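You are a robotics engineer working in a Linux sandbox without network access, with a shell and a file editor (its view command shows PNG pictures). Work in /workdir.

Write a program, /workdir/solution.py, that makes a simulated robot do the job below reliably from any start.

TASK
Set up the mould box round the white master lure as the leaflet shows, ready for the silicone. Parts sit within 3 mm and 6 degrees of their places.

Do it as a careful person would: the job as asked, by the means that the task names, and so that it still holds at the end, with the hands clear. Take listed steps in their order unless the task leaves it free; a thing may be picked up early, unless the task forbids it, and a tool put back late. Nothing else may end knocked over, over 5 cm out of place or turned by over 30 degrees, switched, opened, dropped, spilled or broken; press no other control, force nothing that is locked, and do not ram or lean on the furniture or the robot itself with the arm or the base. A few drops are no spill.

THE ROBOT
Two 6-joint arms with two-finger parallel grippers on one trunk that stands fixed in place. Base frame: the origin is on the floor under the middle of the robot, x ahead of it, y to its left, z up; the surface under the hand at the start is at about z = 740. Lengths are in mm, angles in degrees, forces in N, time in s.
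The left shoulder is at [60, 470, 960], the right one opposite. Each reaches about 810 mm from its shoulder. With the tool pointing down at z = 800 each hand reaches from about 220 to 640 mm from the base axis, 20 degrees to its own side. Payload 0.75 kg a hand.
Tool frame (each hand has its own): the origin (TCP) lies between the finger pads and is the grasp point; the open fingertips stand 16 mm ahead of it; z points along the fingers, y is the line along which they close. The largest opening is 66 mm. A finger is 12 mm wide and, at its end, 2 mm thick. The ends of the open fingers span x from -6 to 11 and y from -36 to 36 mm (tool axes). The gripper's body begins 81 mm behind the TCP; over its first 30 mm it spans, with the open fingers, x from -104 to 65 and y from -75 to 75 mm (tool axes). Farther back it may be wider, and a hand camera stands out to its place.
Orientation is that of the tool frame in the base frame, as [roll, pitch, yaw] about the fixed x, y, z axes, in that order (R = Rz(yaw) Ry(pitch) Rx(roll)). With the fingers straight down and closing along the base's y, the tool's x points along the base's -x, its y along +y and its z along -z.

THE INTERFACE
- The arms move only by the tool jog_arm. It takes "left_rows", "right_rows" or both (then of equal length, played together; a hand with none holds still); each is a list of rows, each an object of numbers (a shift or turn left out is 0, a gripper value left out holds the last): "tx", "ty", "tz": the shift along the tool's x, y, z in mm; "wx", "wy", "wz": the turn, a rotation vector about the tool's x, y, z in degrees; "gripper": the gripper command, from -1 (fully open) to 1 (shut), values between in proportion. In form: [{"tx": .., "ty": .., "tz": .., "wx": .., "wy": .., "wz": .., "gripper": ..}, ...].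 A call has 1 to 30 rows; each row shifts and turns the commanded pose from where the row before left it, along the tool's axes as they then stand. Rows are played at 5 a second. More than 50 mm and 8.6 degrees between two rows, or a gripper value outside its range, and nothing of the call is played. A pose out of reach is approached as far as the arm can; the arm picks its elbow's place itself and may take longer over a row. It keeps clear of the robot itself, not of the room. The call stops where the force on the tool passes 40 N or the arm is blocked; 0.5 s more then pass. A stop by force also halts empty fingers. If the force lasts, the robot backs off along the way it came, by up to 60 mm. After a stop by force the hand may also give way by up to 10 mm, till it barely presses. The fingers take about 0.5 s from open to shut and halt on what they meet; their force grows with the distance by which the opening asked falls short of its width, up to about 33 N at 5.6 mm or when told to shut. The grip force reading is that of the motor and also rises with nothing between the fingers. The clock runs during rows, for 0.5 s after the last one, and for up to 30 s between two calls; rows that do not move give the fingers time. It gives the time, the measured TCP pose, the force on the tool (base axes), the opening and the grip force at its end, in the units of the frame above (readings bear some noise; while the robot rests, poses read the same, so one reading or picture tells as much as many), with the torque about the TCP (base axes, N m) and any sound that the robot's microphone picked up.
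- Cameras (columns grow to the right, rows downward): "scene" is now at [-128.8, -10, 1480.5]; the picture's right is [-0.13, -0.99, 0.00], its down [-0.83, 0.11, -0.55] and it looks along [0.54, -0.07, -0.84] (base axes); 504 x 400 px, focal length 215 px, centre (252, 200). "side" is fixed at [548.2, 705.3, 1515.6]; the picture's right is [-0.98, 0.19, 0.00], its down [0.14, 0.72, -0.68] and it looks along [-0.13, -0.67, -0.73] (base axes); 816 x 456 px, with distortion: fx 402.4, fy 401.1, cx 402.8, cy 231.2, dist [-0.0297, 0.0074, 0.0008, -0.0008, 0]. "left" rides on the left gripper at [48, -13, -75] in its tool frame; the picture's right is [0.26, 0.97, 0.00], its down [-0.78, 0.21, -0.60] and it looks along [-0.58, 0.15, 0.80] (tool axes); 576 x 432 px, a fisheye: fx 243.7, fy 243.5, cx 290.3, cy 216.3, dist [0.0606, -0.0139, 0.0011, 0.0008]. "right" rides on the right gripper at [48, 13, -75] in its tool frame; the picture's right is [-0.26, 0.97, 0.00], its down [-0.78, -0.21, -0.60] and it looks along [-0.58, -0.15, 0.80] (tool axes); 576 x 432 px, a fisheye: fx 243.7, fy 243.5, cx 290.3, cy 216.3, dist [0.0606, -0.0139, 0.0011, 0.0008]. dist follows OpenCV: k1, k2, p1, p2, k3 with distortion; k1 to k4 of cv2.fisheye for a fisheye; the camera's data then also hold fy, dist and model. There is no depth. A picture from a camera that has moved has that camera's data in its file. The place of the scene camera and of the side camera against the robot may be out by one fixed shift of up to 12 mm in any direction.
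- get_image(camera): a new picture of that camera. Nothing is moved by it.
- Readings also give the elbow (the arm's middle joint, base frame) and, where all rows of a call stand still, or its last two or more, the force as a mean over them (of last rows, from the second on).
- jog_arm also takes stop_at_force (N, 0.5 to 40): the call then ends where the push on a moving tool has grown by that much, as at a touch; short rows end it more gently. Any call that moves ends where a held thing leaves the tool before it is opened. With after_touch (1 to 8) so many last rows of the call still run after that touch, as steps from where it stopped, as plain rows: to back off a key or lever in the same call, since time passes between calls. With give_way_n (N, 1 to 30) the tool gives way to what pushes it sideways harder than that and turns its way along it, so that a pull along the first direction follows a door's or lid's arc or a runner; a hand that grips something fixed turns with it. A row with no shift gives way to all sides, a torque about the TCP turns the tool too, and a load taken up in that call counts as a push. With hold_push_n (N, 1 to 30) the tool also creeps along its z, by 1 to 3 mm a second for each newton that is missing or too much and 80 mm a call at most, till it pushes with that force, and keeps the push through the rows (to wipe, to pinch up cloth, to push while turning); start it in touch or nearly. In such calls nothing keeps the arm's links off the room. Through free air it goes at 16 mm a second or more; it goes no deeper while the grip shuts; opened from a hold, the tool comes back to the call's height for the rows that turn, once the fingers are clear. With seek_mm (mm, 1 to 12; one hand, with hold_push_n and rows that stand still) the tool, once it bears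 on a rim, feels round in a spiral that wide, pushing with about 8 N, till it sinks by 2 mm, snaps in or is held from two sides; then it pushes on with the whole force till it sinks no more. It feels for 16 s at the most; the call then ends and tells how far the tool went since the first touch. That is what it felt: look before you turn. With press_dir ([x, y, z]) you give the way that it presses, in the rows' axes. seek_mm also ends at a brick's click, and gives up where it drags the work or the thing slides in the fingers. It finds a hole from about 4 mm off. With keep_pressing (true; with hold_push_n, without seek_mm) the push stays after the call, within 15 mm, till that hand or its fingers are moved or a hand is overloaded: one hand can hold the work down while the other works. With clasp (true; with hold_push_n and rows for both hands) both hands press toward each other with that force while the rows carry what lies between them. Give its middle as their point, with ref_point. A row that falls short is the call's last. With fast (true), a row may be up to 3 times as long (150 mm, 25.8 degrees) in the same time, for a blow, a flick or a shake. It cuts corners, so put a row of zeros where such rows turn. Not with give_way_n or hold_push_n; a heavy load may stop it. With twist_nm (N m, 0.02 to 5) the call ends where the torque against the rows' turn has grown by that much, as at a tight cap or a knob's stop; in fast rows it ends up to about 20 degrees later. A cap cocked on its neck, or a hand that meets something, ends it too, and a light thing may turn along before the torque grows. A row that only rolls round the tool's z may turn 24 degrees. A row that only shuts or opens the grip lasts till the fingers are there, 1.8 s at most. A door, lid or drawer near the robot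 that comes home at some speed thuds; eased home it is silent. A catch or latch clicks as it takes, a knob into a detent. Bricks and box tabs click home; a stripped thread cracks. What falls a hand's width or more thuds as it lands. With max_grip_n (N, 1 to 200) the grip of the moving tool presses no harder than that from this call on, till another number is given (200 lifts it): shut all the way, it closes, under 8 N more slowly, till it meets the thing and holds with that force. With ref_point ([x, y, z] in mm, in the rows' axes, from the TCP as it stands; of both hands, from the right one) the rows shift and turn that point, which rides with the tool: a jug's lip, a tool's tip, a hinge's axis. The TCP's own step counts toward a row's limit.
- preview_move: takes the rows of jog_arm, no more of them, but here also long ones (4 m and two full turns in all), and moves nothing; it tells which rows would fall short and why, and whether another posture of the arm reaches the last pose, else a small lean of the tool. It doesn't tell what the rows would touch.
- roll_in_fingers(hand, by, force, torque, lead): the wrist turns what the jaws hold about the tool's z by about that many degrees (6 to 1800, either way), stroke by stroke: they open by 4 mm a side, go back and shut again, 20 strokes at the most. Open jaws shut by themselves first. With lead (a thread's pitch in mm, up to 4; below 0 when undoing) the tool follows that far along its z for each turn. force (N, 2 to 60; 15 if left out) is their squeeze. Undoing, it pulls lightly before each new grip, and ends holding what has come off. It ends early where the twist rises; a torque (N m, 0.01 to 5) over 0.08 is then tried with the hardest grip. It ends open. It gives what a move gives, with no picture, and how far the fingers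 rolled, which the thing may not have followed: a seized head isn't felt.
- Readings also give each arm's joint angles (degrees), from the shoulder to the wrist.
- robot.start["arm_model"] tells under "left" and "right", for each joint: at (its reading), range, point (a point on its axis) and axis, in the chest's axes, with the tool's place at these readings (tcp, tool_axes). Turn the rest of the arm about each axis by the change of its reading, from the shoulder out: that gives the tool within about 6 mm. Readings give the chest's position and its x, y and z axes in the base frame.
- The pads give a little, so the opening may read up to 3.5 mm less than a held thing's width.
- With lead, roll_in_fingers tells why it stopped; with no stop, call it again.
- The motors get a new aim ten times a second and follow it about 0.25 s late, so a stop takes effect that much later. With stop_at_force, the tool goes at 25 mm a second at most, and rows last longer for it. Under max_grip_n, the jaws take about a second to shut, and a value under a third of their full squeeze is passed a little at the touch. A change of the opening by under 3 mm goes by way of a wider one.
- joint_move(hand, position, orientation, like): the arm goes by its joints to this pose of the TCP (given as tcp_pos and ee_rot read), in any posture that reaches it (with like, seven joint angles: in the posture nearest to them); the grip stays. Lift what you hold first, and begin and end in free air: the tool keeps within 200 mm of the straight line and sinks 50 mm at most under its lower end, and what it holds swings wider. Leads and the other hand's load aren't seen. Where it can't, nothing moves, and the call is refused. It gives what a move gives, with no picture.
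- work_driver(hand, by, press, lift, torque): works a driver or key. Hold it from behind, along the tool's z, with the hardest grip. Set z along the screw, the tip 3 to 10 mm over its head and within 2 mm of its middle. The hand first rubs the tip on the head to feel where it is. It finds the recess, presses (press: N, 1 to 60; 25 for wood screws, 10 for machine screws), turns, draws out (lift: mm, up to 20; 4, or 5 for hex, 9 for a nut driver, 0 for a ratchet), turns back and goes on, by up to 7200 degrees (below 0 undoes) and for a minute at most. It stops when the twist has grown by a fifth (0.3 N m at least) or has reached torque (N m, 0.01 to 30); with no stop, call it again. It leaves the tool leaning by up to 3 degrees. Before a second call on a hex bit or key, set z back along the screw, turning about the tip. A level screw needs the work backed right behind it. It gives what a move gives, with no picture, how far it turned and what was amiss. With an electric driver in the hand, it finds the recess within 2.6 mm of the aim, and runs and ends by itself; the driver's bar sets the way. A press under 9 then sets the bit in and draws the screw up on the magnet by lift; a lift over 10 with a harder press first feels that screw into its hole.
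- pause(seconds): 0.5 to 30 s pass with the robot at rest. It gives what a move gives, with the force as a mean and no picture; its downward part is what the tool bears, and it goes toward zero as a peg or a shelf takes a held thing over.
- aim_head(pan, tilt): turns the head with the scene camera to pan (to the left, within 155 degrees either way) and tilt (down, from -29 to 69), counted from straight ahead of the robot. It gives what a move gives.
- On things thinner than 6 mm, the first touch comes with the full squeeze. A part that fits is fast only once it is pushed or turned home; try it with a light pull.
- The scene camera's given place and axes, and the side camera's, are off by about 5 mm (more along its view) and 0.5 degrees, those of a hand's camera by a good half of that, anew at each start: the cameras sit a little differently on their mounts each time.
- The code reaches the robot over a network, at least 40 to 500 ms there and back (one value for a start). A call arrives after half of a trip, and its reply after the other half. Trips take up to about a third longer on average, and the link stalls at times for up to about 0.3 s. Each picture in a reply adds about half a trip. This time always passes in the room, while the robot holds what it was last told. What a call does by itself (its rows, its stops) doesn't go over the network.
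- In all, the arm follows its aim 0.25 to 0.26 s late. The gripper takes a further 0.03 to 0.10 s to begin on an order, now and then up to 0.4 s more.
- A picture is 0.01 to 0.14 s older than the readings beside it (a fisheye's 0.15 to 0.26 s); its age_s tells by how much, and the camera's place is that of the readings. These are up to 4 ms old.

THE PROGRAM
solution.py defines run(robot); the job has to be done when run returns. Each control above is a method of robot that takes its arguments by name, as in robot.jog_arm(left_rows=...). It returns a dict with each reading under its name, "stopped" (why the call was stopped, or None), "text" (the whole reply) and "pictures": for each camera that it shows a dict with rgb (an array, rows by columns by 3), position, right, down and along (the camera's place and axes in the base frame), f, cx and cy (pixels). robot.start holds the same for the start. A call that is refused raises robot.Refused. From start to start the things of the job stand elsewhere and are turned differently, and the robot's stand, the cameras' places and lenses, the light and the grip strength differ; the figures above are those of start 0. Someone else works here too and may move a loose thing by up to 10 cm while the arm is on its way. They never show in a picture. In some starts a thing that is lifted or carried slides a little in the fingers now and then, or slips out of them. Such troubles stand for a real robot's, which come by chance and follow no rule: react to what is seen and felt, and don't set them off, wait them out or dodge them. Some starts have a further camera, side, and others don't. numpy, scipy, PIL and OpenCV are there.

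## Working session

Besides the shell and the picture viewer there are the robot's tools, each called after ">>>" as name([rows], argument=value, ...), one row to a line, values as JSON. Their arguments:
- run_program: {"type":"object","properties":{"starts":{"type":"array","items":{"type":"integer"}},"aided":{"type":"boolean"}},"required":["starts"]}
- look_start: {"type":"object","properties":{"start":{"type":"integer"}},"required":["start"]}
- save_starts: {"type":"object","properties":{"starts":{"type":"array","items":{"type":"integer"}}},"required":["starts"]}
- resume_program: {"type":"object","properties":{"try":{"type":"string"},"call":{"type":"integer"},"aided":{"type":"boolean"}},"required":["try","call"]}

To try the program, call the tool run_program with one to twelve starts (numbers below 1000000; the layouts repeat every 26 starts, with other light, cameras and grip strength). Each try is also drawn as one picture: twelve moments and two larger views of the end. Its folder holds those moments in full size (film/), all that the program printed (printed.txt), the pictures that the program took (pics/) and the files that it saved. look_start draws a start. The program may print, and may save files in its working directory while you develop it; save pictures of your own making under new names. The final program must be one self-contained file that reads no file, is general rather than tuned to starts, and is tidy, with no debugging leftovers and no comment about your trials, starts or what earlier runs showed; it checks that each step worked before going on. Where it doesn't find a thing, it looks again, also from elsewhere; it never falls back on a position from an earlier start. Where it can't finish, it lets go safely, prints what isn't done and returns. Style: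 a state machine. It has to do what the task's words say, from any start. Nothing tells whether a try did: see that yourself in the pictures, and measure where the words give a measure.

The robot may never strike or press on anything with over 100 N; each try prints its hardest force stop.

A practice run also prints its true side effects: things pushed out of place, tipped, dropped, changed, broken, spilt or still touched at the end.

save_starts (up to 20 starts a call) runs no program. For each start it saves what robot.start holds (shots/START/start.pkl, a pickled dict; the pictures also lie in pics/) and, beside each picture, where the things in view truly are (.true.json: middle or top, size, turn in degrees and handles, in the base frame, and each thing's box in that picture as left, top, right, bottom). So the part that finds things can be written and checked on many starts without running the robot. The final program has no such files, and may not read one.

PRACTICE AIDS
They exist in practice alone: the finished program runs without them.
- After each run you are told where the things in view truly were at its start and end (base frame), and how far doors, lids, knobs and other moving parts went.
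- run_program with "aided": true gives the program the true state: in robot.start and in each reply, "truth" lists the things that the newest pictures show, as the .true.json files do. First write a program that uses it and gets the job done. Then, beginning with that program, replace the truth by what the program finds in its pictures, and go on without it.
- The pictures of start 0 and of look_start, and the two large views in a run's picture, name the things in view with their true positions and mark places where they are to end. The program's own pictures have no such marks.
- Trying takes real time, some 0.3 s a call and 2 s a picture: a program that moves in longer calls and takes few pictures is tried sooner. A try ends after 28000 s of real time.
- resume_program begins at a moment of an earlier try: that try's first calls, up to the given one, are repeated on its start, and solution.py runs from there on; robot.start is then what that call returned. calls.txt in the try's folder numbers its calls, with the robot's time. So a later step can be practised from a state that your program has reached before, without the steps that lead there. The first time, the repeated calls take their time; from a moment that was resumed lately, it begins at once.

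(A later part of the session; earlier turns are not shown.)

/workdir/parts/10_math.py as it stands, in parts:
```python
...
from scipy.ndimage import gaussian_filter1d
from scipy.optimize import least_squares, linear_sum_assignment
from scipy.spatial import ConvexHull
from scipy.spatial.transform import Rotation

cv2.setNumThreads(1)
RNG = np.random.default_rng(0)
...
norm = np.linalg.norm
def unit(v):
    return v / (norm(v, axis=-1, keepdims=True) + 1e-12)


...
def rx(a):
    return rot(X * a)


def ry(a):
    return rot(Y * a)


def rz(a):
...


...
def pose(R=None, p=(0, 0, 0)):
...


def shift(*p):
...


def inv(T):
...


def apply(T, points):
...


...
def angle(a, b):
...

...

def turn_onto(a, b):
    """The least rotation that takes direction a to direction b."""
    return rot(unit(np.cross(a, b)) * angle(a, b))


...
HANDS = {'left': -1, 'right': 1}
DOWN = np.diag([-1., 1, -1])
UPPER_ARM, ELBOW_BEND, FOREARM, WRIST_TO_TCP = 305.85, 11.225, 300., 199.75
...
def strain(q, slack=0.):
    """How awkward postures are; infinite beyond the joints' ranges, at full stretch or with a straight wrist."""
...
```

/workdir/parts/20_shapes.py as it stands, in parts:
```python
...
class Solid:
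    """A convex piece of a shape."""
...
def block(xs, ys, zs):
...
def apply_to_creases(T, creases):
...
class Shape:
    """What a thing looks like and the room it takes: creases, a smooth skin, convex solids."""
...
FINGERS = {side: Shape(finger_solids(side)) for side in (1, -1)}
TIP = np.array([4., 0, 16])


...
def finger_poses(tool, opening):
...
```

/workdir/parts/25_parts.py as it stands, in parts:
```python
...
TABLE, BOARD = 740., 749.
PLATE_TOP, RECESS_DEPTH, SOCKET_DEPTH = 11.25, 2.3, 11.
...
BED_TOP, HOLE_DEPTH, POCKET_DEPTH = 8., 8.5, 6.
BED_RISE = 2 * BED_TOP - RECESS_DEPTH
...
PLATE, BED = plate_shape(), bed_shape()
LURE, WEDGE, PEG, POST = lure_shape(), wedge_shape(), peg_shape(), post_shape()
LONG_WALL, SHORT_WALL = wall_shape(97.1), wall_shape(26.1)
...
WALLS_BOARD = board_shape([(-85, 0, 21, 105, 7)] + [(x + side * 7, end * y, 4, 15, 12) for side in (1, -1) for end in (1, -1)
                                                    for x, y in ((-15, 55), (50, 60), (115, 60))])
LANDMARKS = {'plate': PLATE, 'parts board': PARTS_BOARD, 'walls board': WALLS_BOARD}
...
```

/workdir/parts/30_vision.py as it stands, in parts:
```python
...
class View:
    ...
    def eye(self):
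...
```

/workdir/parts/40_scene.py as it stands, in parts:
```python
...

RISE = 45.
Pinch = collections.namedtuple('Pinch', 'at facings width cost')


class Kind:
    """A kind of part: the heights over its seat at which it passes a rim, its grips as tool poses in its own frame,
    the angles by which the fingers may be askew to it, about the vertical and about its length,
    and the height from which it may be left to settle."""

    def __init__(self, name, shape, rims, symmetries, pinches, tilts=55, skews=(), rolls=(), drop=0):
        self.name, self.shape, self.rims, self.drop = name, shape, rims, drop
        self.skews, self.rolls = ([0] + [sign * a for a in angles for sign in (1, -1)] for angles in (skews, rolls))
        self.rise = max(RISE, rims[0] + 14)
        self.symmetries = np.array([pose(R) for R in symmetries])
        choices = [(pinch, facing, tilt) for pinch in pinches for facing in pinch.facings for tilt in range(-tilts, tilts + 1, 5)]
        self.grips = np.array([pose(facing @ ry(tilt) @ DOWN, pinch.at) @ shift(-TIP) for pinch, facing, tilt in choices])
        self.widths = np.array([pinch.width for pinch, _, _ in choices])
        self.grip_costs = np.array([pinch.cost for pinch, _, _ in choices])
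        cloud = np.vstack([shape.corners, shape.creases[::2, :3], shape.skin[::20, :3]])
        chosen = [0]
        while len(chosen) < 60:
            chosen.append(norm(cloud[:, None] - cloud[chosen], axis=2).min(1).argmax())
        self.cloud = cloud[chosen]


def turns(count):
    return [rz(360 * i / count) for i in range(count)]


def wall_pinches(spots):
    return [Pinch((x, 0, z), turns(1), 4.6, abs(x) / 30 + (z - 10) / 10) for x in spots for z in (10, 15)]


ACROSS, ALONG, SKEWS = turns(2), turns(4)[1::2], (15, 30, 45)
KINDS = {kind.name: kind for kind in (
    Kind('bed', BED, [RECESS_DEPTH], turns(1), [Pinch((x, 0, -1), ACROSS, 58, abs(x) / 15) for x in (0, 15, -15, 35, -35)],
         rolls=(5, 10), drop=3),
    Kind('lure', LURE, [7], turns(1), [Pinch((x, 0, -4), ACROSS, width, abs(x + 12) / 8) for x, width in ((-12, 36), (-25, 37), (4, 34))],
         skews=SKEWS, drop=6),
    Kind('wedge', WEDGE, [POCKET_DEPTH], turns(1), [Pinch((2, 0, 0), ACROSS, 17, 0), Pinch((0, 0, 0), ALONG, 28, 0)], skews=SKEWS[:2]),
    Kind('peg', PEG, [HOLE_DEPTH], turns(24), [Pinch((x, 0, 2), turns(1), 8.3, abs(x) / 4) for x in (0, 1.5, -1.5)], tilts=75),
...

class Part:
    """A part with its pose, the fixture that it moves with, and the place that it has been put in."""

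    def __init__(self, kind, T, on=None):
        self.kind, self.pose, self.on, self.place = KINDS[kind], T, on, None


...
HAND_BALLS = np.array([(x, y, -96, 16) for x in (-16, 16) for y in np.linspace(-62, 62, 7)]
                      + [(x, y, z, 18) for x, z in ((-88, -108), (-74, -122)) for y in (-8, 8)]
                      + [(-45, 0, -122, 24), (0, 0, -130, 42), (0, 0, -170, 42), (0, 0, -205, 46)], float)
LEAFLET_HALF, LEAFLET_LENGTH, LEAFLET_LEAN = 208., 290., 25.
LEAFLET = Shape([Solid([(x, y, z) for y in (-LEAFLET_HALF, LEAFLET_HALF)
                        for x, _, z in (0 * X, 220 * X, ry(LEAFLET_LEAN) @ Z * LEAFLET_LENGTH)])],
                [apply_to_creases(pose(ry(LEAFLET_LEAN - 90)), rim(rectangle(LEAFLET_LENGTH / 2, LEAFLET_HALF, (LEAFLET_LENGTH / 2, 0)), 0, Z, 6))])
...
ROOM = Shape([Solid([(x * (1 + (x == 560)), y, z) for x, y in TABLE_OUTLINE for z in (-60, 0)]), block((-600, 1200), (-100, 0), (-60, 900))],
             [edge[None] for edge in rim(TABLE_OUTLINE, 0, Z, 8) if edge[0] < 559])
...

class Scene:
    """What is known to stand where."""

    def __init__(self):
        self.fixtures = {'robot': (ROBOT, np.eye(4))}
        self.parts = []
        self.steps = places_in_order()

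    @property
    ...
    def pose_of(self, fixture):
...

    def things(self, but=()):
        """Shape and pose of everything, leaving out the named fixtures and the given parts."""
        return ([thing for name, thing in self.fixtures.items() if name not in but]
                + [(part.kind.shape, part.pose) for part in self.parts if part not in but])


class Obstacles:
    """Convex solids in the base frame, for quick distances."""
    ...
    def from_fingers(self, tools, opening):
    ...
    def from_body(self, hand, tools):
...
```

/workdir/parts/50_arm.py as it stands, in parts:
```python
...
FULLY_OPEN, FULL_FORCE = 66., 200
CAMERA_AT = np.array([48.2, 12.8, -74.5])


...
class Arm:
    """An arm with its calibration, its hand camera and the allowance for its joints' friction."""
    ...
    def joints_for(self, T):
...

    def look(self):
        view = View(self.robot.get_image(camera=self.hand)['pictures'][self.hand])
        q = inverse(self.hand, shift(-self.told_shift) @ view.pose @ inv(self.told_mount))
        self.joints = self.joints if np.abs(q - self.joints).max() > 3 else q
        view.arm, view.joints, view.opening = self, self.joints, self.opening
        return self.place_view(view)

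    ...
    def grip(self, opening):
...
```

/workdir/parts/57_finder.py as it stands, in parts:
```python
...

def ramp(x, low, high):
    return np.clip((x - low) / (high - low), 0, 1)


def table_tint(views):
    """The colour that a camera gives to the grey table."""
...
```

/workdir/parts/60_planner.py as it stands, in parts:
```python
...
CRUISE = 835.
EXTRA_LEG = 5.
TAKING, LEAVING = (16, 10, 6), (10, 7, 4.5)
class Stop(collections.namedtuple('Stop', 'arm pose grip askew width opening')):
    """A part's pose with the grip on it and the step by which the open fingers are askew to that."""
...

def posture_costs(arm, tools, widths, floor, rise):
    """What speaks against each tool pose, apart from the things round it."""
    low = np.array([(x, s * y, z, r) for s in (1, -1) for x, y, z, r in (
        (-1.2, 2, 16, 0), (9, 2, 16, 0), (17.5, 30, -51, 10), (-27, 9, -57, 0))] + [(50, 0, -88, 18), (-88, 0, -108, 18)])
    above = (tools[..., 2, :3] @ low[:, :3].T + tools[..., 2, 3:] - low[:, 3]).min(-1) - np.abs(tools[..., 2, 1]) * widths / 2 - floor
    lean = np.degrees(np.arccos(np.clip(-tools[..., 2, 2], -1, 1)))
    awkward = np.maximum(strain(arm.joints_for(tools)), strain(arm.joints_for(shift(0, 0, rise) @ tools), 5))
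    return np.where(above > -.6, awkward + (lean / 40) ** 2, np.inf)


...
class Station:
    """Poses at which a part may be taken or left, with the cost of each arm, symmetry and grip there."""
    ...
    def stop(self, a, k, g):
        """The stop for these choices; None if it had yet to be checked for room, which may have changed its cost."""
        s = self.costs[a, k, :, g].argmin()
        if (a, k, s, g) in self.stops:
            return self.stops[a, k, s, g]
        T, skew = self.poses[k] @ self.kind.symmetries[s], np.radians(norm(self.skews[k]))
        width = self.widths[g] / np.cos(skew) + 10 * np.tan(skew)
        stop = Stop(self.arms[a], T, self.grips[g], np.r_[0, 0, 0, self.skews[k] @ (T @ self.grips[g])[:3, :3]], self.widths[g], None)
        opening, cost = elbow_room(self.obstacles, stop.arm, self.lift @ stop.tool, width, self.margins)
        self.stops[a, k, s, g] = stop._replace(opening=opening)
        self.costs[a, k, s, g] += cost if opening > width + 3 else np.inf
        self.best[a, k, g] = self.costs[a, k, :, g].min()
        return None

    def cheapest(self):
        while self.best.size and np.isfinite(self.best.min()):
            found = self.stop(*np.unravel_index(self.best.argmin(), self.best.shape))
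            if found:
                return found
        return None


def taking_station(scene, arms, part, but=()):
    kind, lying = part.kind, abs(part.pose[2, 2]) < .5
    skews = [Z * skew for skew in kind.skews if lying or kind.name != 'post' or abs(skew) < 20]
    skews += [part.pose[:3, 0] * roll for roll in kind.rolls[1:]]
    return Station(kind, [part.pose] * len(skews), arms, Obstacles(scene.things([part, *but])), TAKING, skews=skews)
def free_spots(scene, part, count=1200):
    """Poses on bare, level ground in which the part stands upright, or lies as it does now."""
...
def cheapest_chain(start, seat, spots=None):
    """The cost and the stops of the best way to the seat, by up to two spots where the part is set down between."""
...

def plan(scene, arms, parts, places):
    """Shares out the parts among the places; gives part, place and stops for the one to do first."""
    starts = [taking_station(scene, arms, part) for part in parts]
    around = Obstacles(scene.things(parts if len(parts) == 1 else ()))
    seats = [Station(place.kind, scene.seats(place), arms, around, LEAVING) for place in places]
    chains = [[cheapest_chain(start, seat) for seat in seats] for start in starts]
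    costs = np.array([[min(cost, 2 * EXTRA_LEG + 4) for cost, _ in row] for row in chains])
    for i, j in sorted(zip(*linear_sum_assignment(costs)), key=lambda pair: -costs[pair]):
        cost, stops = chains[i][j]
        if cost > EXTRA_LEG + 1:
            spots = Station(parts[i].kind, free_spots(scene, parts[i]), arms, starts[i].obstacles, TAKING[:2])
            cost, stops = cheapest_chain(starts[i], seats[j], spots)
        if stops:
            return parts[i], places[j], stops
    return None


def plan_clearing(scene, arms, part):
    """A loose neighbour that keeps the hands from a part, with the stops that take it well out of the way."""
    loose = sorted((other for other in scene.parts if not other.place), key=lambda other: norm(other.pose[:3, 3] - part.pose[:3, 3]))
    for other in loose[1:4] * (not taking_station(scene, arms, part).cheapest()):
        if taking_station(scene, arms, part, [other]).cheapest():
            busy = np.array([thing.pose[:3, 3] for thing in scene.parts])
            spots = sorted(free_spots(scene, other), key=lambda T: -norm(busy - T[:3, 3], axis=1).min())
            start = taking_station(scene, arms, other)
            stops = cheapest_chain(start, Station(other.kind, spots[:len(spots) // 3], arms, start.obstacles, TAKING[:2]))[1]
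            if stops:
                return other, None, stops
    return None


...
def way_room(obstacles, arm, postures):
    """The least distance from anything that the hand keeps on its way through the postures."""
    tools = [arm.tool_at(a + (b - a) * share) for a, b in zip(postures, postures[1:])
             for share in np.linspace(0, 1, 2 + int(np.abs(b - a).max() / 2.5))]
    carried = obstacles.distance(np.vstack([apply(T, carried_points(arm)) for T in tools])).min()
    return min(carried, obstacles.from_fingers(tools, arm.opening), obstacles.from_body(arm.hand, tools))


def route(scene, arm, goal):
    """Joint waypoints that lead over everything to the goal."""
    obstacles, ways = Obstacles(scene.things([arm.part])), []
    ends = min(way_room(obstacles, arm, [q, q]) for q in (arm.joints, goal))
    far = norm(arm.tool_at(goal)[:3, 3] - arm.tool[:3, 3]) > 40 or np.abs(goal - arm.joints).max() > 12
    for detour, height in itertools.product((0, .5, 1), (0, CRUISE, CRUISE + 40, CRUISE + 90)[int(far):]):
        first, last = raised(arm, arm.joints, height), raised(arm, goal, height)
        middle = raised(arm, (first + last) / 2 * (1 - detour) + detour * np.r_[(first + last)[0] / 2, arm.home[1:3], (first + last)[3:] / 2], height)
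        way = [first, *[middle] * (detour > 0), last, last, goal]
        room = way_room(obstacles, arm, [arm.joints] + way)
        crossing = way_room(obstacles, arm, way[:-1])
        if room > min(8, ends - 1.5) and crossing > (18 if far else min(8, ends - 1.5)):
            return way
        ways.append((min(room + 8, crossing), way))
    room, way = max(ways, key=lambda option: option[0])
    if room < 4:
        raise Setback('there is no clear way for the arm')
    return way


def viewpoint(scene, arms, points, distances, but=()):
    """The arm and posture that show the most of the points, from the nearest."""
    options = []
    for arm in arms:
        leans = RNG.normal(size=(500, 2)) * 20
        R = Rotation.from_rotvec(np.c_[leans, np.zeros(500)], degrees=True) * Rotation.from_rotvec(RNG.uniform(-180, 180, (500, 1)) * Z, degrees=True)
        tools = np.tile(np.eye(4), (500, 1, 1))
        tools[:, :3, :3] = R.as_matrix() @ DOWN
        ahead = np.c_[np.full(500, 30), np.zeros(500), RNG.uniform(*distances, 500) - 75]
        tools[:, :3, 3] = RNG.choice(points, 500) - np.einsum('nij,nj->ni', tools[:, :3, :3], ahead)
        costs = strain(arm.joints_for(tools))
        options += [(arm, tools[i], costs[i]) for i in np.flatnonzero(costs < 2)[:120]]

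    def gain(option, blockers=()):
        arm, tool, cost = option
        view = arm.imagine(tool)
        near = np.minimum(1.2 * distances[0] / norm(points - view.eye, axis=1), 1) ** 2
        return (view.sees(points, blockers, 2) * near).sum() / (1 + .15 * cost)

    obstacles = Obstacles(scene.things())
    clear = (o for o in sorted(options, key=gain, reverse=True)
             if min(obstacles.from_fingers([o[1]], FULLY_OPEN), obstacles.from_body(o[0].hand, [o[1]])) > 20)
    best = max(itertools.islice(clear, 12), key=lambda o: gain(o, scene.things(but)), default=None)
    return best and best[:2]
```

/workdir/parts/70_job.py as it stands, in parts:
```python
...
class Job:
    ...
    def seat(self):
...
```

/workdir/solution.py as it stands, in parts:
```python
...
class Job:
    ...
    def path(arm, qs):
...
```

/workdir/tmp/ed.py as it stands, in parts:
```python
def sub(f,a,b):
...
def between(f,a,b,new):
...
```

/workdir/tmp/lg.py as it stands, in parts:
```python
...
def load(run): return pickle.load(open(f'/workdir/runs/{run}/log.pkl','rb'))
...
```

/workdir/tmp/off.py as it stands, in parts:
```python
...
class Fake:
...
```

View /workdir/tmp/a.png

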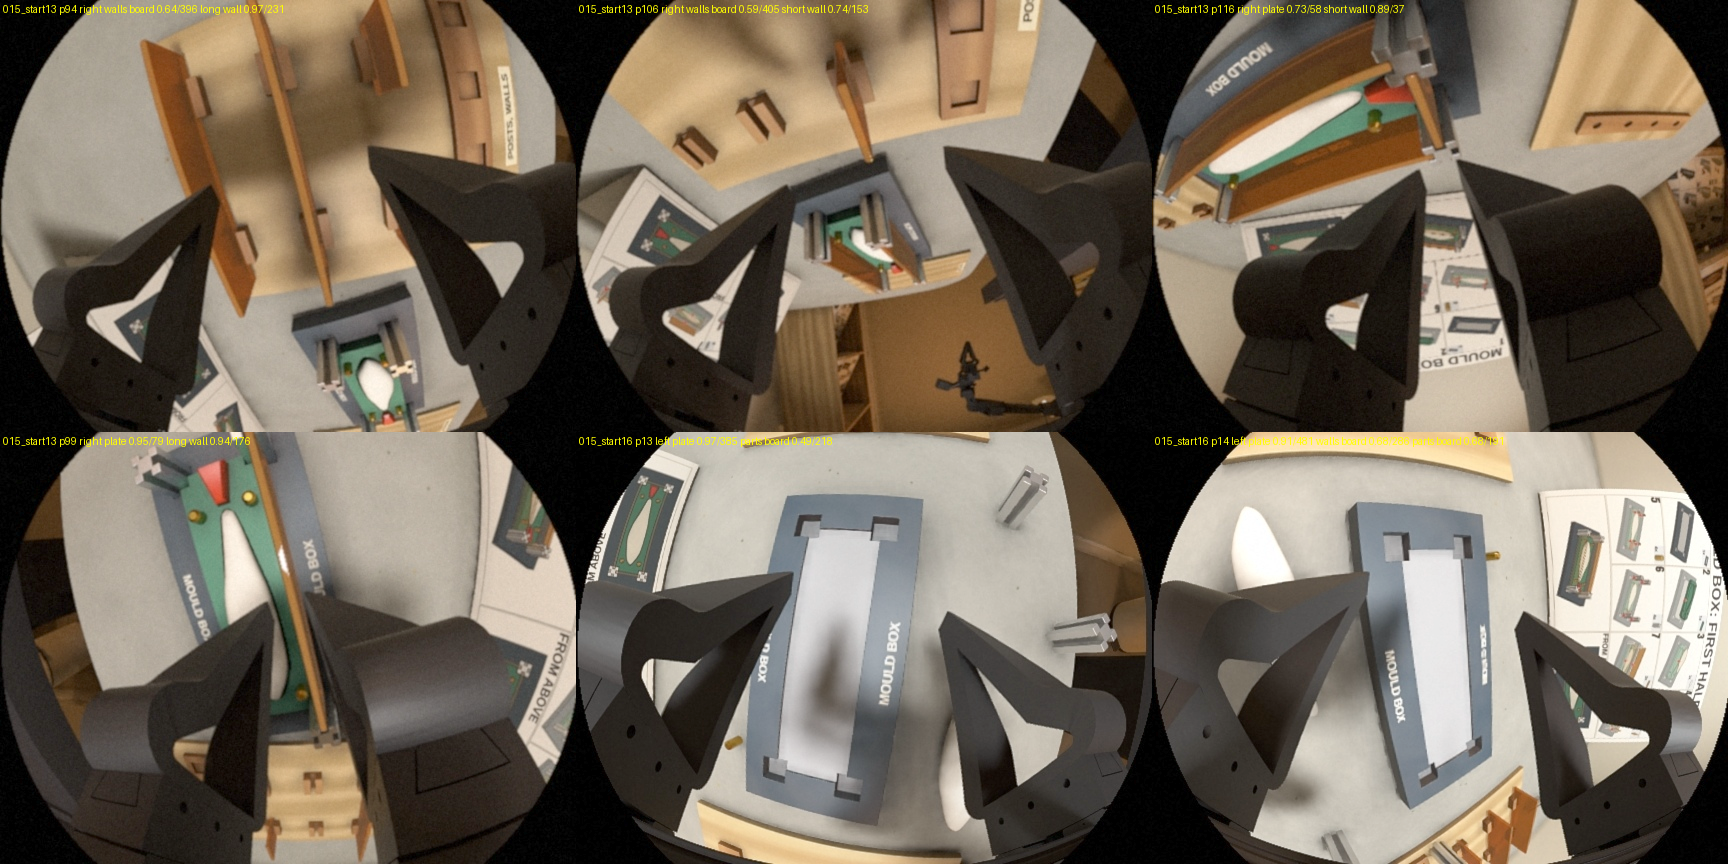

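```bash
cd /workdir && cp -r parts tmp/parts_ctx7 && cat > tmp/e1.py <<'EOF'
import sys; sys.path.insert(0,'/workdir/tmp')
from ed import *
sub('50_arm.py', "CAMERA_AT = np.array([48.2, 12.8, -74.5])\n", "")
sub('20_shapes.py', "TIP = np.array([4., 0, 16])\n", """TIP, CAMERA_AT = np.array([4., 0, 16]), np.array([48.2, 12.8, -74.5])
HAND_BODY = Shape([block((-32, 32), (-78, 78), (-112, -80)), block((-106, 0), (-26, 26), (-140, -90)),
                   block((-46, 46), (-46, 46), (-300, -100)), block((32, 68), (-31, 31), (-106, -70))])
""")
between('40_scene.py', "RISE = 45.", "class Part:", '''RISE = 45.
Pinch = collections.namedtuple('Pinch', 'at facings width cost tilts', defaults=[55])


class Kind:
    """A kind of part.

    rims: the heights over its seat at which it passes an edge; pinches: where and how it may be gripped;
    skews, rolls: the angles by which the fingers may be askew to it, about the vertical and about its length;
    drop: the height from which it may be left to settle; blind: the cost of a grip that shows the camera no end of it.
    """

    def __init__(self, name, shape, rims, symmetries, pinches, skews=(), rolls=(), drop=0, blind=0):
        self.name, self.shape, self.rims, self.drop, self.wall = name, shape, rims, drop, 'wall' in name
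        self.skews, self.rolls = ([0] + [sign * a for a in angles for sign in (1, -1)] for angles in (skews, rolls))
        self.rise = max(RISE, rims[0] + 14)
        self.symmetries = np.array([pose(R) for R in symmetries])
        cloud = np.vstack([shape.corners, shape.creases[::2, :3], shape.skin[::20, :3]])
        chosen = [0]
        while len(chosen) < 60:
            chosen.append(norm(cloud[:, None] - cloud[chosen], axis=2).min(1).argmax())
        self.cloud = cloud[chosen]
        choices = [(pinch, facing, tilt) for pinch in pinches for facing in pinch.facings
                   for tilt in range(-pinch.tilts, pinch.tilts + 1, 5)]
        self.grips = np.array([pose(facing @ ry(tilt) @ DOWN, pinch.at) @ shift(-TIP) for pinch, facing, tilt in choices])
        self.widths = np.array([pinch.width for pinch, _, _ in choices])
        sights = np.array([apply(inv(grip), self.cloud) for grip in self.grips]) - CAMERA_AT
        aside = np.degrees(np.arctan2(sights[..., 0], sights[..., 2])).max(1)
        self.grip_costs = np.array([pinch.cost for pinch, _, _ in choices]) + blind * ramp(aside, 4, 14)


def turns(count):
    return [rz(360 * i / count) for i in range(count)]


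def wall_pinches(along_top, lying):
    """Grips on a wall's top edge, and across its face for when it lies flat."""
    return ([Pinch((x, 0, z), turns(1), 4.6, abs(x) / 60 + (z - 10) / 10) for x in along_top for z in (10, 15)]
            + [Pinch((x, y, 0), [rx(90) @ R for R in turns(2)], 50, 6 - y, tilts) for x in lying for y, tilts in ((1.5, 10), (0, 35))])


ACROSS, ALONG, SKEWS = turns(2), turns(4)[1::2], (15, 30, 45)
BELLY_UP = [R @ ry(2) @ rx(180) @ ry(-2) for R in ACROSS]
KINDS = {kind.name: kind for kind in (
    Kind('bed', BED, [RECESS_DEPTH], turns(1), [Pinch((x, 0, -1), ACROSS, 58, abs(x) / 15) for x in (0, 15, -15, 35, -35)],
         rolls=(5, 10), drop=3),
    Kind('lure', LURE, [7], turns(1), [Pinch((x, 0, z), facings, width, abs(x + 18) / 12) for x, width in ((-12, 36), (-25, 37), (4, 34))
                                       for z, facings in ((-4, ACROSS), (4, BELLY_UP))], skews=SKEWS, drop=6, blind=1),
    Kind('wedge', WEDGE, [POCKET_DEPTH], turns(1), [Pinch((2, 0, 0), ACROSS, 17, 0), Pinch((0, 0, 0), ALONG, 28, 0)], skews=SKEWS[:2]),
    Kind('peg', PEG, [HOLE_DEPTH], turns(24), [Pinch((x, 0, 2), turns(1), 8.3, abs(x) / 4, 75) for x in (0, 1.5, -1.5)]),
    Kind('post', POST, [SOCKET_DEPTH + BED_RISE, SOCKET_DEPTH], turns(4) + [R @ rx(180) for R in turns(4)],
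         [Pinch((0, 0, z), turns(1), 19.7, cost, 90) for z, cost in ((13, 0), (19, .3), (3, .8))] + [Pinch((0, 0, 0), [rx(90)], 62, 6, 90)],
         skews=SKEWS),
    Kind('long wall', LONG_WALL, [62 - SOCKET_DEPTH, BED_RISE], turns(2), wall_pinches((-75, -60, -45, -20, 0, 20, 45), (0, 35, -35)),
         skews=SKEWS[:1], rolls=(4, 8), blind=3),
    Kind('short wall', SHORT_WALL, [62 - SOCKET_DEPTH, BED_RISE], turns(2), wall_pinches((0, 8, -8, 16, -16), (0, 14, -14)),
         skews=SKEWS[:1]))}


''')
sub('57_finder.py', '''def ramp(x, low, high):
    return np.clip((x - low) / (high - low), 0, 1)


''', '')
sub('10_math.py', "def turn_onto(a, b):", '''def ramp(x, low, high):
    return np.clip((x - low) / (high - low), 0, 1)


def turn_onto(a, b):''')
sub('40_scene.py', "LEAFLET_HALF, LEAFLET_LENGTH", '''FINGER_BALLS = np.array([(4, 1, 12, 6), (3.5, 2.5, 3, 8), (2.5, 5, -9, 10.5), (1, 9, -24, 15), (0, 14, -42, 21), (0, 18, -64, 25)])
GUARD_BALLS = np.array([(0, 0, -40, 72), (-90, 0, -125, 38), (0, 0, -200, 46)], float)
LEAFLET_HALF, LEAFLET_LENGTH''') if False else None
sub('40_scene.py', "(0, 0, -205, 46)], float)\n", '''(0, 0, -205, 46)], float)
FINGER_BALLS = np.array([(4, 1, 12, 6), (3.5, 2.5, 3, 8), (2.5, 5, -9, 10.5), (1, 9, -24, 15), (0, 14, -42, 21), (0, 18, -64, 25)])
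GUARD_BALLS = np.array([(0, 0, -40, 72), (-90, 0, -125, 38), (0, 0, -200, 46)], float)
''')
sub('40_scene.py', "class Scene:", '''def from_robot(tools):
    """How far the hand stays outside the zone that the robot keeps free round its own stand."""
    x, _, z = np.moveaxis(tools[..., :3, :3] @ GUARD_BALLS[:, :3].T + tools[..., :3, 3:], -2, 0)
    return (np.hypot(np.maximum(x - 160, 0), np.maximum(z - 850, 0)) - GUARD_BALLS[:, 3]).min(-1)


def hand_balls(opening):
    """Middles and radii of balls that take in either hand, in its tool frame."""
    half = np.vstack([FINGER_BALLS + (0, opening / 2, 0, 0), (50, 13, -88, 18)])
    return np.vstack([HAND_BALLS, half, half * (1, -1, 1, 1)])


class Scene:''')
sub('40_scene.py', '''    def things(self, but=()):''', '''    def assembly(self):
        """The plate and the upper edges of what is seated in it, as one shape, and the parts that went into that."""
        parts = [part for part in self.parts if part.place and part.place.on == 'plate']
        solids, creases = list(PLATE.solids), [PLATE.creases]
        for part in parts:
            T = inv(self.pose_of('plate')) @ part.pose
            edges = apply_to_creases(T, part.kind.shape.creases)
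            solids += [Solid(apply(T, solid.points)) for solid in part.kind.shape.solids]
            creases.append(edges[edges[:, 2] > edges[:, 2].max() - 1])
        return Shape(solids, creases), parts

    def things(self, but=()):''')

# ---- planner
sub('60_planner.py', '''def posture_costs(''', '''def awkwardness(arm, tools, slack=0.):
    return np.where(from_robot(tools) > 0, strain(arm.joints_for(tools), slack), np.inf)


def posture_costs(''')
sub('60_planner.py', "np.maximum(strain(arm.joints_for(tools)), strain(arm.joints_for(shift(0, 0, rise) @ tools), 5))",
    "np.maximum(awkwardness(arm, tools), awkwardness(arm, shift(0, 0, rise) @ tools, 5))")
sub('60_planner.py', "costs = strain(arm.joints_for(tools))\n", "costs = awkwardness(arm, tools)\n")
sub('60_planner.py', '''        return None


def taking_station(''', '''        return None

    def options(self, arm):
        """The cost and the best stop for each grip that the arm can use here."""
        a, found = self.arms.index(arm), []
        for g, grip_cost in enumerate(self.kind.grip_costs):
            stop = None
            while not stop and np.isfinite(self.best[a, :, g].min()):
                stop = self.stop(a, self.best[a, :, g].argmin(), g)
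            found += [(self.best[a, :, g].min() + grip_cost, stop)] * bool(stop)
        return found


def taking_station(''')
between('60_planner.py', "def plan(scene", "def plan_clearing", '''def pairing_costs(kind, gives, takes):
    """The cost of each grip of one hand with each symmetry and grip of the other; infinite where the hands would meet."""
    def balls(stops, symmetries):
        sets = [(stop.grip, hand_balls(stop.width + 12)) for _, stop in stops]
        return np.array([[apply(S @ grip, b[:, :3]) for grip, b in sets] for S in symmetries], np.float32)

    radii, theirs = hand_balls(0)[:, 3], balls(takes, kind.symmetries)
    room = np.array([(cdist(theirs.reshape(-1, 3), own) - radii).min(1).reshape(theirs.shape[:3]) - radii
                     for own in balls(gives, [np.eye(4)])[0]]).min(3)
    costs = np.array([cost for cost, _ in gives])[:, None, None] + [cost for cost, _ in takes]
    return np.where(room > 3, costs + 2 * ramp(-room, -20, -3), np.inf)


def meeting_poses(grips, count=300):
    """Poses in the air for a part with the left and the right hand on it, each wrist toward its own side."""
    left, right = (apply(grip, (0, 0, -WRIST_TO_TCP)) for grip in grips)
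    across = unit(left - right)
    up = unit(np.cross(np.cross(across, left + right), across))
    R = Rotation.from_rotvec(RNG.normal(size=(count, 3)) * (20, 25, 25), degrees=True).as_matrix()
    poses = np.tile(np.eye(4), (count, 1, 1))
    poses[:, :3, :3] = R @ np.array([np.cross(across, up), across, up])
    poses[:, :3, 3] = RNG.uniform((330, -80, 880), (500, 80, 1000), (count, 3))
    return poses


def plan_hand_over(scene, part, gives, taker, seat):
    """How the part is best passed to the other hand: the cost, the giver's choice, and both hands' stops in the air."""
    kind, giver = part.kind, gives[0][1].arm
    takes = seat.options(taker)
    if not takes and seat.options(giver):
        relays = [(cost, Stop(taker, None, grip, None, width, None)) for cost, grip, width in zip(kind.grip_costs, kind.grips, kind.widths)]
        takes = [(cost + EXTRA_LEG, stop) for cost, (_, stop) in zip(pairing_costs(kind, relays, seat.options(giver)).min((1, 2)), relays)]
    best, obstacles = (np.inf, None, None, None), Obstacles(scene.things([part]))
    costs = pairing_costs(kind, gives, takes) if takes else np.zeros(0)
    for flat in np.argsort(costs, axis=None)[:400]:
        i, s, j = np.unravel_index(flat, costs.shape)
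        if not costs[i, s, j] < best[0] - 1:
            break
        give, take, S = gives[i][1], takes[j][1], kind.symmetries[s]
        grips = {giver: give.grip, taker: S @ take.grip}
        poses = meeting_poses([grips[arm] for arm in seat.arms])
        awkward = sum(awkwardness(arm, poses @ grip @ shift(0, 0, -back)) / 2 for arm, grip in grips.items() for back in (0, RISE))
        awkward[(poses[:, 2, :3] @ kind.cloud.T).min(1) + poses[:, 2, 3] < CRUISE] = np.inf
        T, cost = poses[awkward.argmin()], costs[i, s, j] + awkward.min()
        if cost < best[0] and min(obstacles.from_body(arm.hand, [T @ grip]) for arm, grip in grips.items()) > 20:
            best = cost, give, *(Stop(arm, at, stop.grip, np.zeros(6), stop.width, min(FULLY_OPEN, stop.width + 14))
                                 for arm, at, stop in ((giver, T, give), (taker, T @ S, take)))
    return best


Errand = collections.namedtuple('Errand', 'part place take spot passed')


def plan_detour(scene, arms, part, place, start, seat, limit):
    """A way for a part that no hand takes straight to its seat at less than the limit: by the table or from hand to hand."""
    if not part.kind.wall:
        spots = Station(part.kind, free_spots(scene, part), arms, start.obstacles, TAKING[:2])
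        stops = cheapest_chain(start, seat, spots)[1]
        if stops:
            return Errand(part, place, stops[0], stops[1].pose if len(stops) > 2 else None, False)
    ways = [plan_hand_over(scene, part, start.options(giver), taker, seat) for giver, taker in (arms, arms[::-1]) if start.options(giver)]
    cost, take, _, _ = min(ways, key=lambda way: way[0], default=(np.inf,) * 4)
    return Errand(part, place, take, None, True) if cost + EXTRA_LEG < limit else None


def plan(scene, arms, parts, places):
    """Shares out the parts among the places; gives the errand to do first."""
    starts = [taking_station(scene, arms, part) for part in parts]
    around = Obstacles(scene.things(parts if len(parts) == 1 else ()))
    seats = [Station(place.kind, scene.seats(place), arms, around, LEAVING) for place in places]
    chains = [[cheapest_chain(start, seat) for seat in seats] for start in starts]
    costs = np.array([[min(cost, 2 * EXTRA_LEG + 4) for cost, _ in row] for row in chains])
    for i, j in sorted(zip(*linear_sum_assignment(costs)), key=lambda pair: -costs[pair]):
        cost, stops = chains[i][j]
        errand = cost > EXTRA_LEG + 1 and plan_detour(scene, arms, parts[i], places[j], starts[i], seats[j], cost)
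        if errand or stops:
            return errand or Errand(parts[i], places[j], stops[0], None, False)
    return None


''')
sub('60_planner.py', '''with the stops that take it well out of the way."""''', '''with the errand that takes it well out of the way."""''')
sub('60_planner.py', "                return other, None, stops\n", "                return Errand(other, None, stops[0], stops[1].pose, False)\n")
sub('60_planner.py', "    return min(carried, obstacles.from_fingers(tools, arm.opening), obstacles.from_body(arm.hand, tools))",
    "    return min(carried, obstacles.from_fingers(tools, arm.opening), obstacles.from_body(arm.hand, tools), from_robot(np.array(tools)).min() + 18)")
sub('60_planner.py', '''def route(scene, arm, goal):
    """Joint waypoints that lead over everything to the goal."""
    obstacles, ways = Obstacles(scene.things([arm.part])), []
''', '''def route(things, arm, goal):
    """Joint waypoints that lead over all the things to the goal."""
    obstacles, ways = Obstacles(things), []
''')
sub('10_math.py', "from scipy.spatial import ConvexHull\n", "from scipy.spatial import ConvexHull\nfrom scipy.spatial.distance import cdist\n")
sub('10_math.py', "import least_squares, linear_sum_assignment", "import linear_sum_assignment")
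sub('50_arm.py', '''    def look(self):''', '''    def things(self):
        """Shape and pose of the hand and of what it holds."""
        tool = self.tool
        return [(HAND_BODY, tool), *finger_poses(tool, self.opening)] + ([(self.part.kind.shape, tool @ self.hold)] if self.part else [])

    def look(self):''')
EOF
python3 tmp/e1.py && grep -n "least_squares" parts/*.py; cat > tmp/p1.py <<'EOF'
from off import *
import json
from scipy.spatial.transform import Rotation
def truth(s):
    T={}
    for c in ['side','scene','left','right']:
        for t in json.load(open(f'/workdir/shots/{s}/pics/000_{c}.true.json'))['things']: T[(t['name'],tuple(t['centre']))]=t
    return list(T.values())
KN={'parting bed':'bed','master lure':'lure','sprue wedge':'wedge','brass key peg':'peg','grooved corner post':'post','long mould wall':'long wall','short mould wall':'short wall'}
def tpose(t): return pose(rz(t['yaw'])@(ry(90) if t['tilt']>60 else np.eye(3)),t['centre'])
def scene_of(s):
    T=truth(s); sc=Scene(); pl=[t for t in T if t['name']=='mould plate'][0]
    if os.path.exists('fix%d.pkl'%s):
        F=pickle.load(open('fix%d.pkl'%s,'rb')); sc.fixtures|={n:(dict(LANDMARKS,room=ROOM,leaflet=LEAFLET)[n],F[n][1]) for n in F}
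    else:
        L=[t for t in T if 'long' in t['name']]; L.sort(key=lambda t:t['centre'][0]); y=L[0]['yaw']+90
        sc.fixtures|={'room':(ROOM,shift(247,-720,740)),'walls board':(WALLS_BOARD,pose(rz(y),(*L[0]['centre'][:2],749))@shift(-50,0,0))}
    sc.fixtures['plate']=(PLATE,pose(rz(pl['yaw']),(*pl['centre'][:2],TABLE+PLATE_TOP)))
    sc.parts=[Part(KN[t['name']],tpose(t)) for t in T if t['name'] in KN]
    return sc
def desc(x):
    d=apply(x.grip,TIP); return '%s%d@%d'%(x.arm.hand[0],angle(x.grip[:3,2],-Z)*np.sign(-x.grip[0,2]+1e-9),d[0])+('s%.0f'%norm(x.askew) if x.askew.any() else '')
def carry_out(sc,arms,e):
    """follows an errand as the job would; returns a description"""
    part,place,stop=e.part,e.place,e.take; txt=desc(stop); passed=e.passed
    if e.spot is not None: part.pose=e.spot; return txt+'v',False
    around=Obstacles(sc.things([part]))
    for _ in range(3):
        direct=not passed and Station(part.kind,sc.seats(place),[stop.arm],around,LEAVING,(stop.grip,stop.width)).cheapest()
        if direct: part.pose=direct.pose; part.place,place.part=place,part; return txt,True
        other=[a for a in arms if a is not stop.arm][0]
        cost,_,give,take=plan_hand_over(sc,part,[(0,stop)],other,Station(part.kind,sc.seats(place),arms,around,LEAVING))
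        if not give: break
        stop.arm.joints=stop.arm.joints_for(give.tool); stop.arm.part,stop.arm.hold,stop.arm.opening=part,inv(give.grip),give.width; other.joints=other.home.copy(); other.opening=take.opening
        try: route(sc.things([part])+stop.arm.things(),other,other.joints_for(take.tool@shift(0,0,-RISE)))
        except Setback: txt+=' NOROUTE'
        stop.arm.part=None; stop.arm.joints=stop.arm.joints_for(give.tool@shift(0,0,-RISE)); stop.arm.opening=give.opening
        other.joints=other.joints_for(take.tool); other.part,other.hold=part,inv(take.grip)
        try: route(sc.things([part])+other.things(),stop.arm,stop.arm.home)
        except Setback: txt+=' NOHOME'
        other.part=None
        stop,passed=take,False; txt+='>%s(%.0f)'%(desc(take),cost)
    part.pose=sc.seats(place)[0]; part.place,place.part=place,part; return txt+' STUCK',True
if __name__=='__main__':
  st=pickle.load(open('/workdir/shots/0/start.pkl','rb')); arms=[Arm(Fake(st),h) for h in HANDS]
  for s in map(int,sys.argv[1:]):
    sc=scene_of(s); txt=[]; t0=time.time()
    for places in sc.steps:
        k=places[0].kind; w=[]
        while any(p.part is None for p in places):
            loose=[p for p in sc.parts if p.kind is k and not p.place]; free=[p for p in places if p.part is None]
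            e=plan(sc,arms,loose,free) or plan_clearing(sc,arms,loose[0])
            if e is None or len(w)>12: w.append('NONE'); loose[0].pose=sc.seats(free[0])[0]; loose[0].place,free[0].part=free[0],loose[0]; continue
            d,done=carry_out(sc,arms,e); w.append(('CLEAR-' if not e.place else '')+(d if k.wall else d[0]+'v'*(not done)+'>'*d.count('>')))
        txt.append(k.name[:4]+' '+' '.join(w))
    print(s,'%.0fs'%(time.time()-t0),' | '.join(txt),flush=True)
EOF
cd tmp; (timeout 550 python3 p1.py $(seq 0 12) > p1a.txt 2>&1 &) ; timeout 550 python3 p1.py $(seq 13 25) > p1b.txt 2>&1; sleep 15; cat p1a.txt p1b.txt | cut -c1-260
```

```text
0 10s bed l | lure lv r | wedg l | peg r r l l | post rv r r r r | long r0@-60 r0@-60 | shor r-5@0 r0@0
1 9s bed l | lure lv r | wedg l | peg lv lv l l r r | post r r r r | long r0@-60 r0@-60 | shor r-15@0 r0@0
2 13s bed l | lure lv r | wedg l | peg lv lv l l r r | post r r r r | long r0@-60 r0@-60 | shor r-5@0 r0@0
3 11s bed lv r | lure lv r | wedg l | peg l r r l | post r r l r | long r0@-60 r0@-60 | shor r40@16 NOHOME>l-25@0(2) r0@0
4 14s bed l | lure lv r | wedg l | peg lv l l r r | post r r r r | long r0@-60 r0@-60 | shor r-25@0 r0@0
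5 3s bed l | lure l | wedg r | peg l l l l | post r r r r | long r0@-60 r0@-60 | shor r-5@0 r0@0
6 12s bed lv r | lure lv r | wedg rv l | peg l l r r | post r r r r | long r-5@-60 r0@-60 | shor r25@16 NOHOME>l-30@0(2) r0@0
7 8s bed l | lure r | wedg r | peg l l l l | post rv r l r r | long r-15@-60 r0@-60 | shor r40@16 NOHOME>l-25@0(2) r0@0
8 6s bed r | lure l | wedg l | peg l r l l | post r r r r | long r-5@-60 r0@-60 | shor r40@16>l-25@0(2) r0@0
9 11s bed l | lure l | wedg l | peg lv l l r l | post rv l l r r | long r-25@-60>l-25@-60(1) r0@-60 | shor r-15@0 r-5@0
10 13s bed r | lure lv r | wedg l | peg lv l l r r | post r r r r | long r0@-60 r0@-60 | shor r-25@0 r0@0
11 20s bed lv r | lure lv r | wedg r | peg lv l l r r | post r r l r | long r-10@-60 r0@-60 | shor r25@16 NOHOME>l-30@0(2) r0@0
12 6s bed l | lure l | wedg l | peg r l l l | post r r l r | long r-30@-60>l-20@-60(1) r-15@-60 | shor r-25@0 r-15@0
13 12s bed r | lure lv r | wedg l | peg r r l l | post r r r r | long r-5@-60 r0@-60 | shor r-25@0 r0@0
14 17s bed l | lure l | wedg lv r | peg lv lv l l r r | post r r r r | long r-20@-60>l-30@-60(2) r0@-60 | shor r-15@0 r-5@0
15 8s bed l | lure l | wedg l | peg lv lv l l r r | post l r r r | long r0@-60 r0@-60 | shor r-35@8 r0@0
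16 22s bed l | lure l | wedg lv r | peg lv r l r l | post r l r r | long r-10@-60 r0@-60 | shor r25@16 NOHOME>l-30@0(2) r0@0
17 14s bed l | lure lv l | wedg l | peg l l l l | post r r r r | long r-30@-60>l-20@-60(1) r0@-60 | shor r-20@0 r-10@0
18 17s bed lv r | lure r | wedg lv r | peg l l l l | post rv r l r r | long r-15@-60 r-5@-60 | shor r40@16 NOHOME>l-25@0(2) r0@0
19 8s bed r | lure lv r | wedg lv l | peg r l l l | post l r r r | long r0@-60 r0@-60 | shor r-45@8 r0@0
20 9s bed r | lure r | wedg r | peg l l r r | post rv r r r r | long r0@-60 r0@-60 | shor r-5@0 r0@0
21 12s bed l | lure lv r | wedg lv r | peg l l l l | post r r r r | long r-25@-60>l-25@-60(1) r0@-60 | shor r-20@0 r-5@0
22 15s bed lv r | lure NONE | wedg lv r | peg lv l l r r | post rv l r r r | long r5@-60s8 r-15@-60 | shor r-25@0 r0@0
23 10s bed l | lure lv r | wedg lv r | peg lv l l r r | post r l r r | long r-15@-60 r0@-60 | shor r-40@8 r0@0
24 26s bed lv r | lure lv r | wedg r | peg l l r r | post r r r CLEAR-rv rv l | long r-10@-60 r-5@-60 | shor r20@16 NOHOME>l-35@0(4) r0@0
25 8s bed r | lure l | wedg lv r | peg lv r l l r | post r r r r | long r-10@-60 r0@-60 | shor r-25@0 r0@0
```

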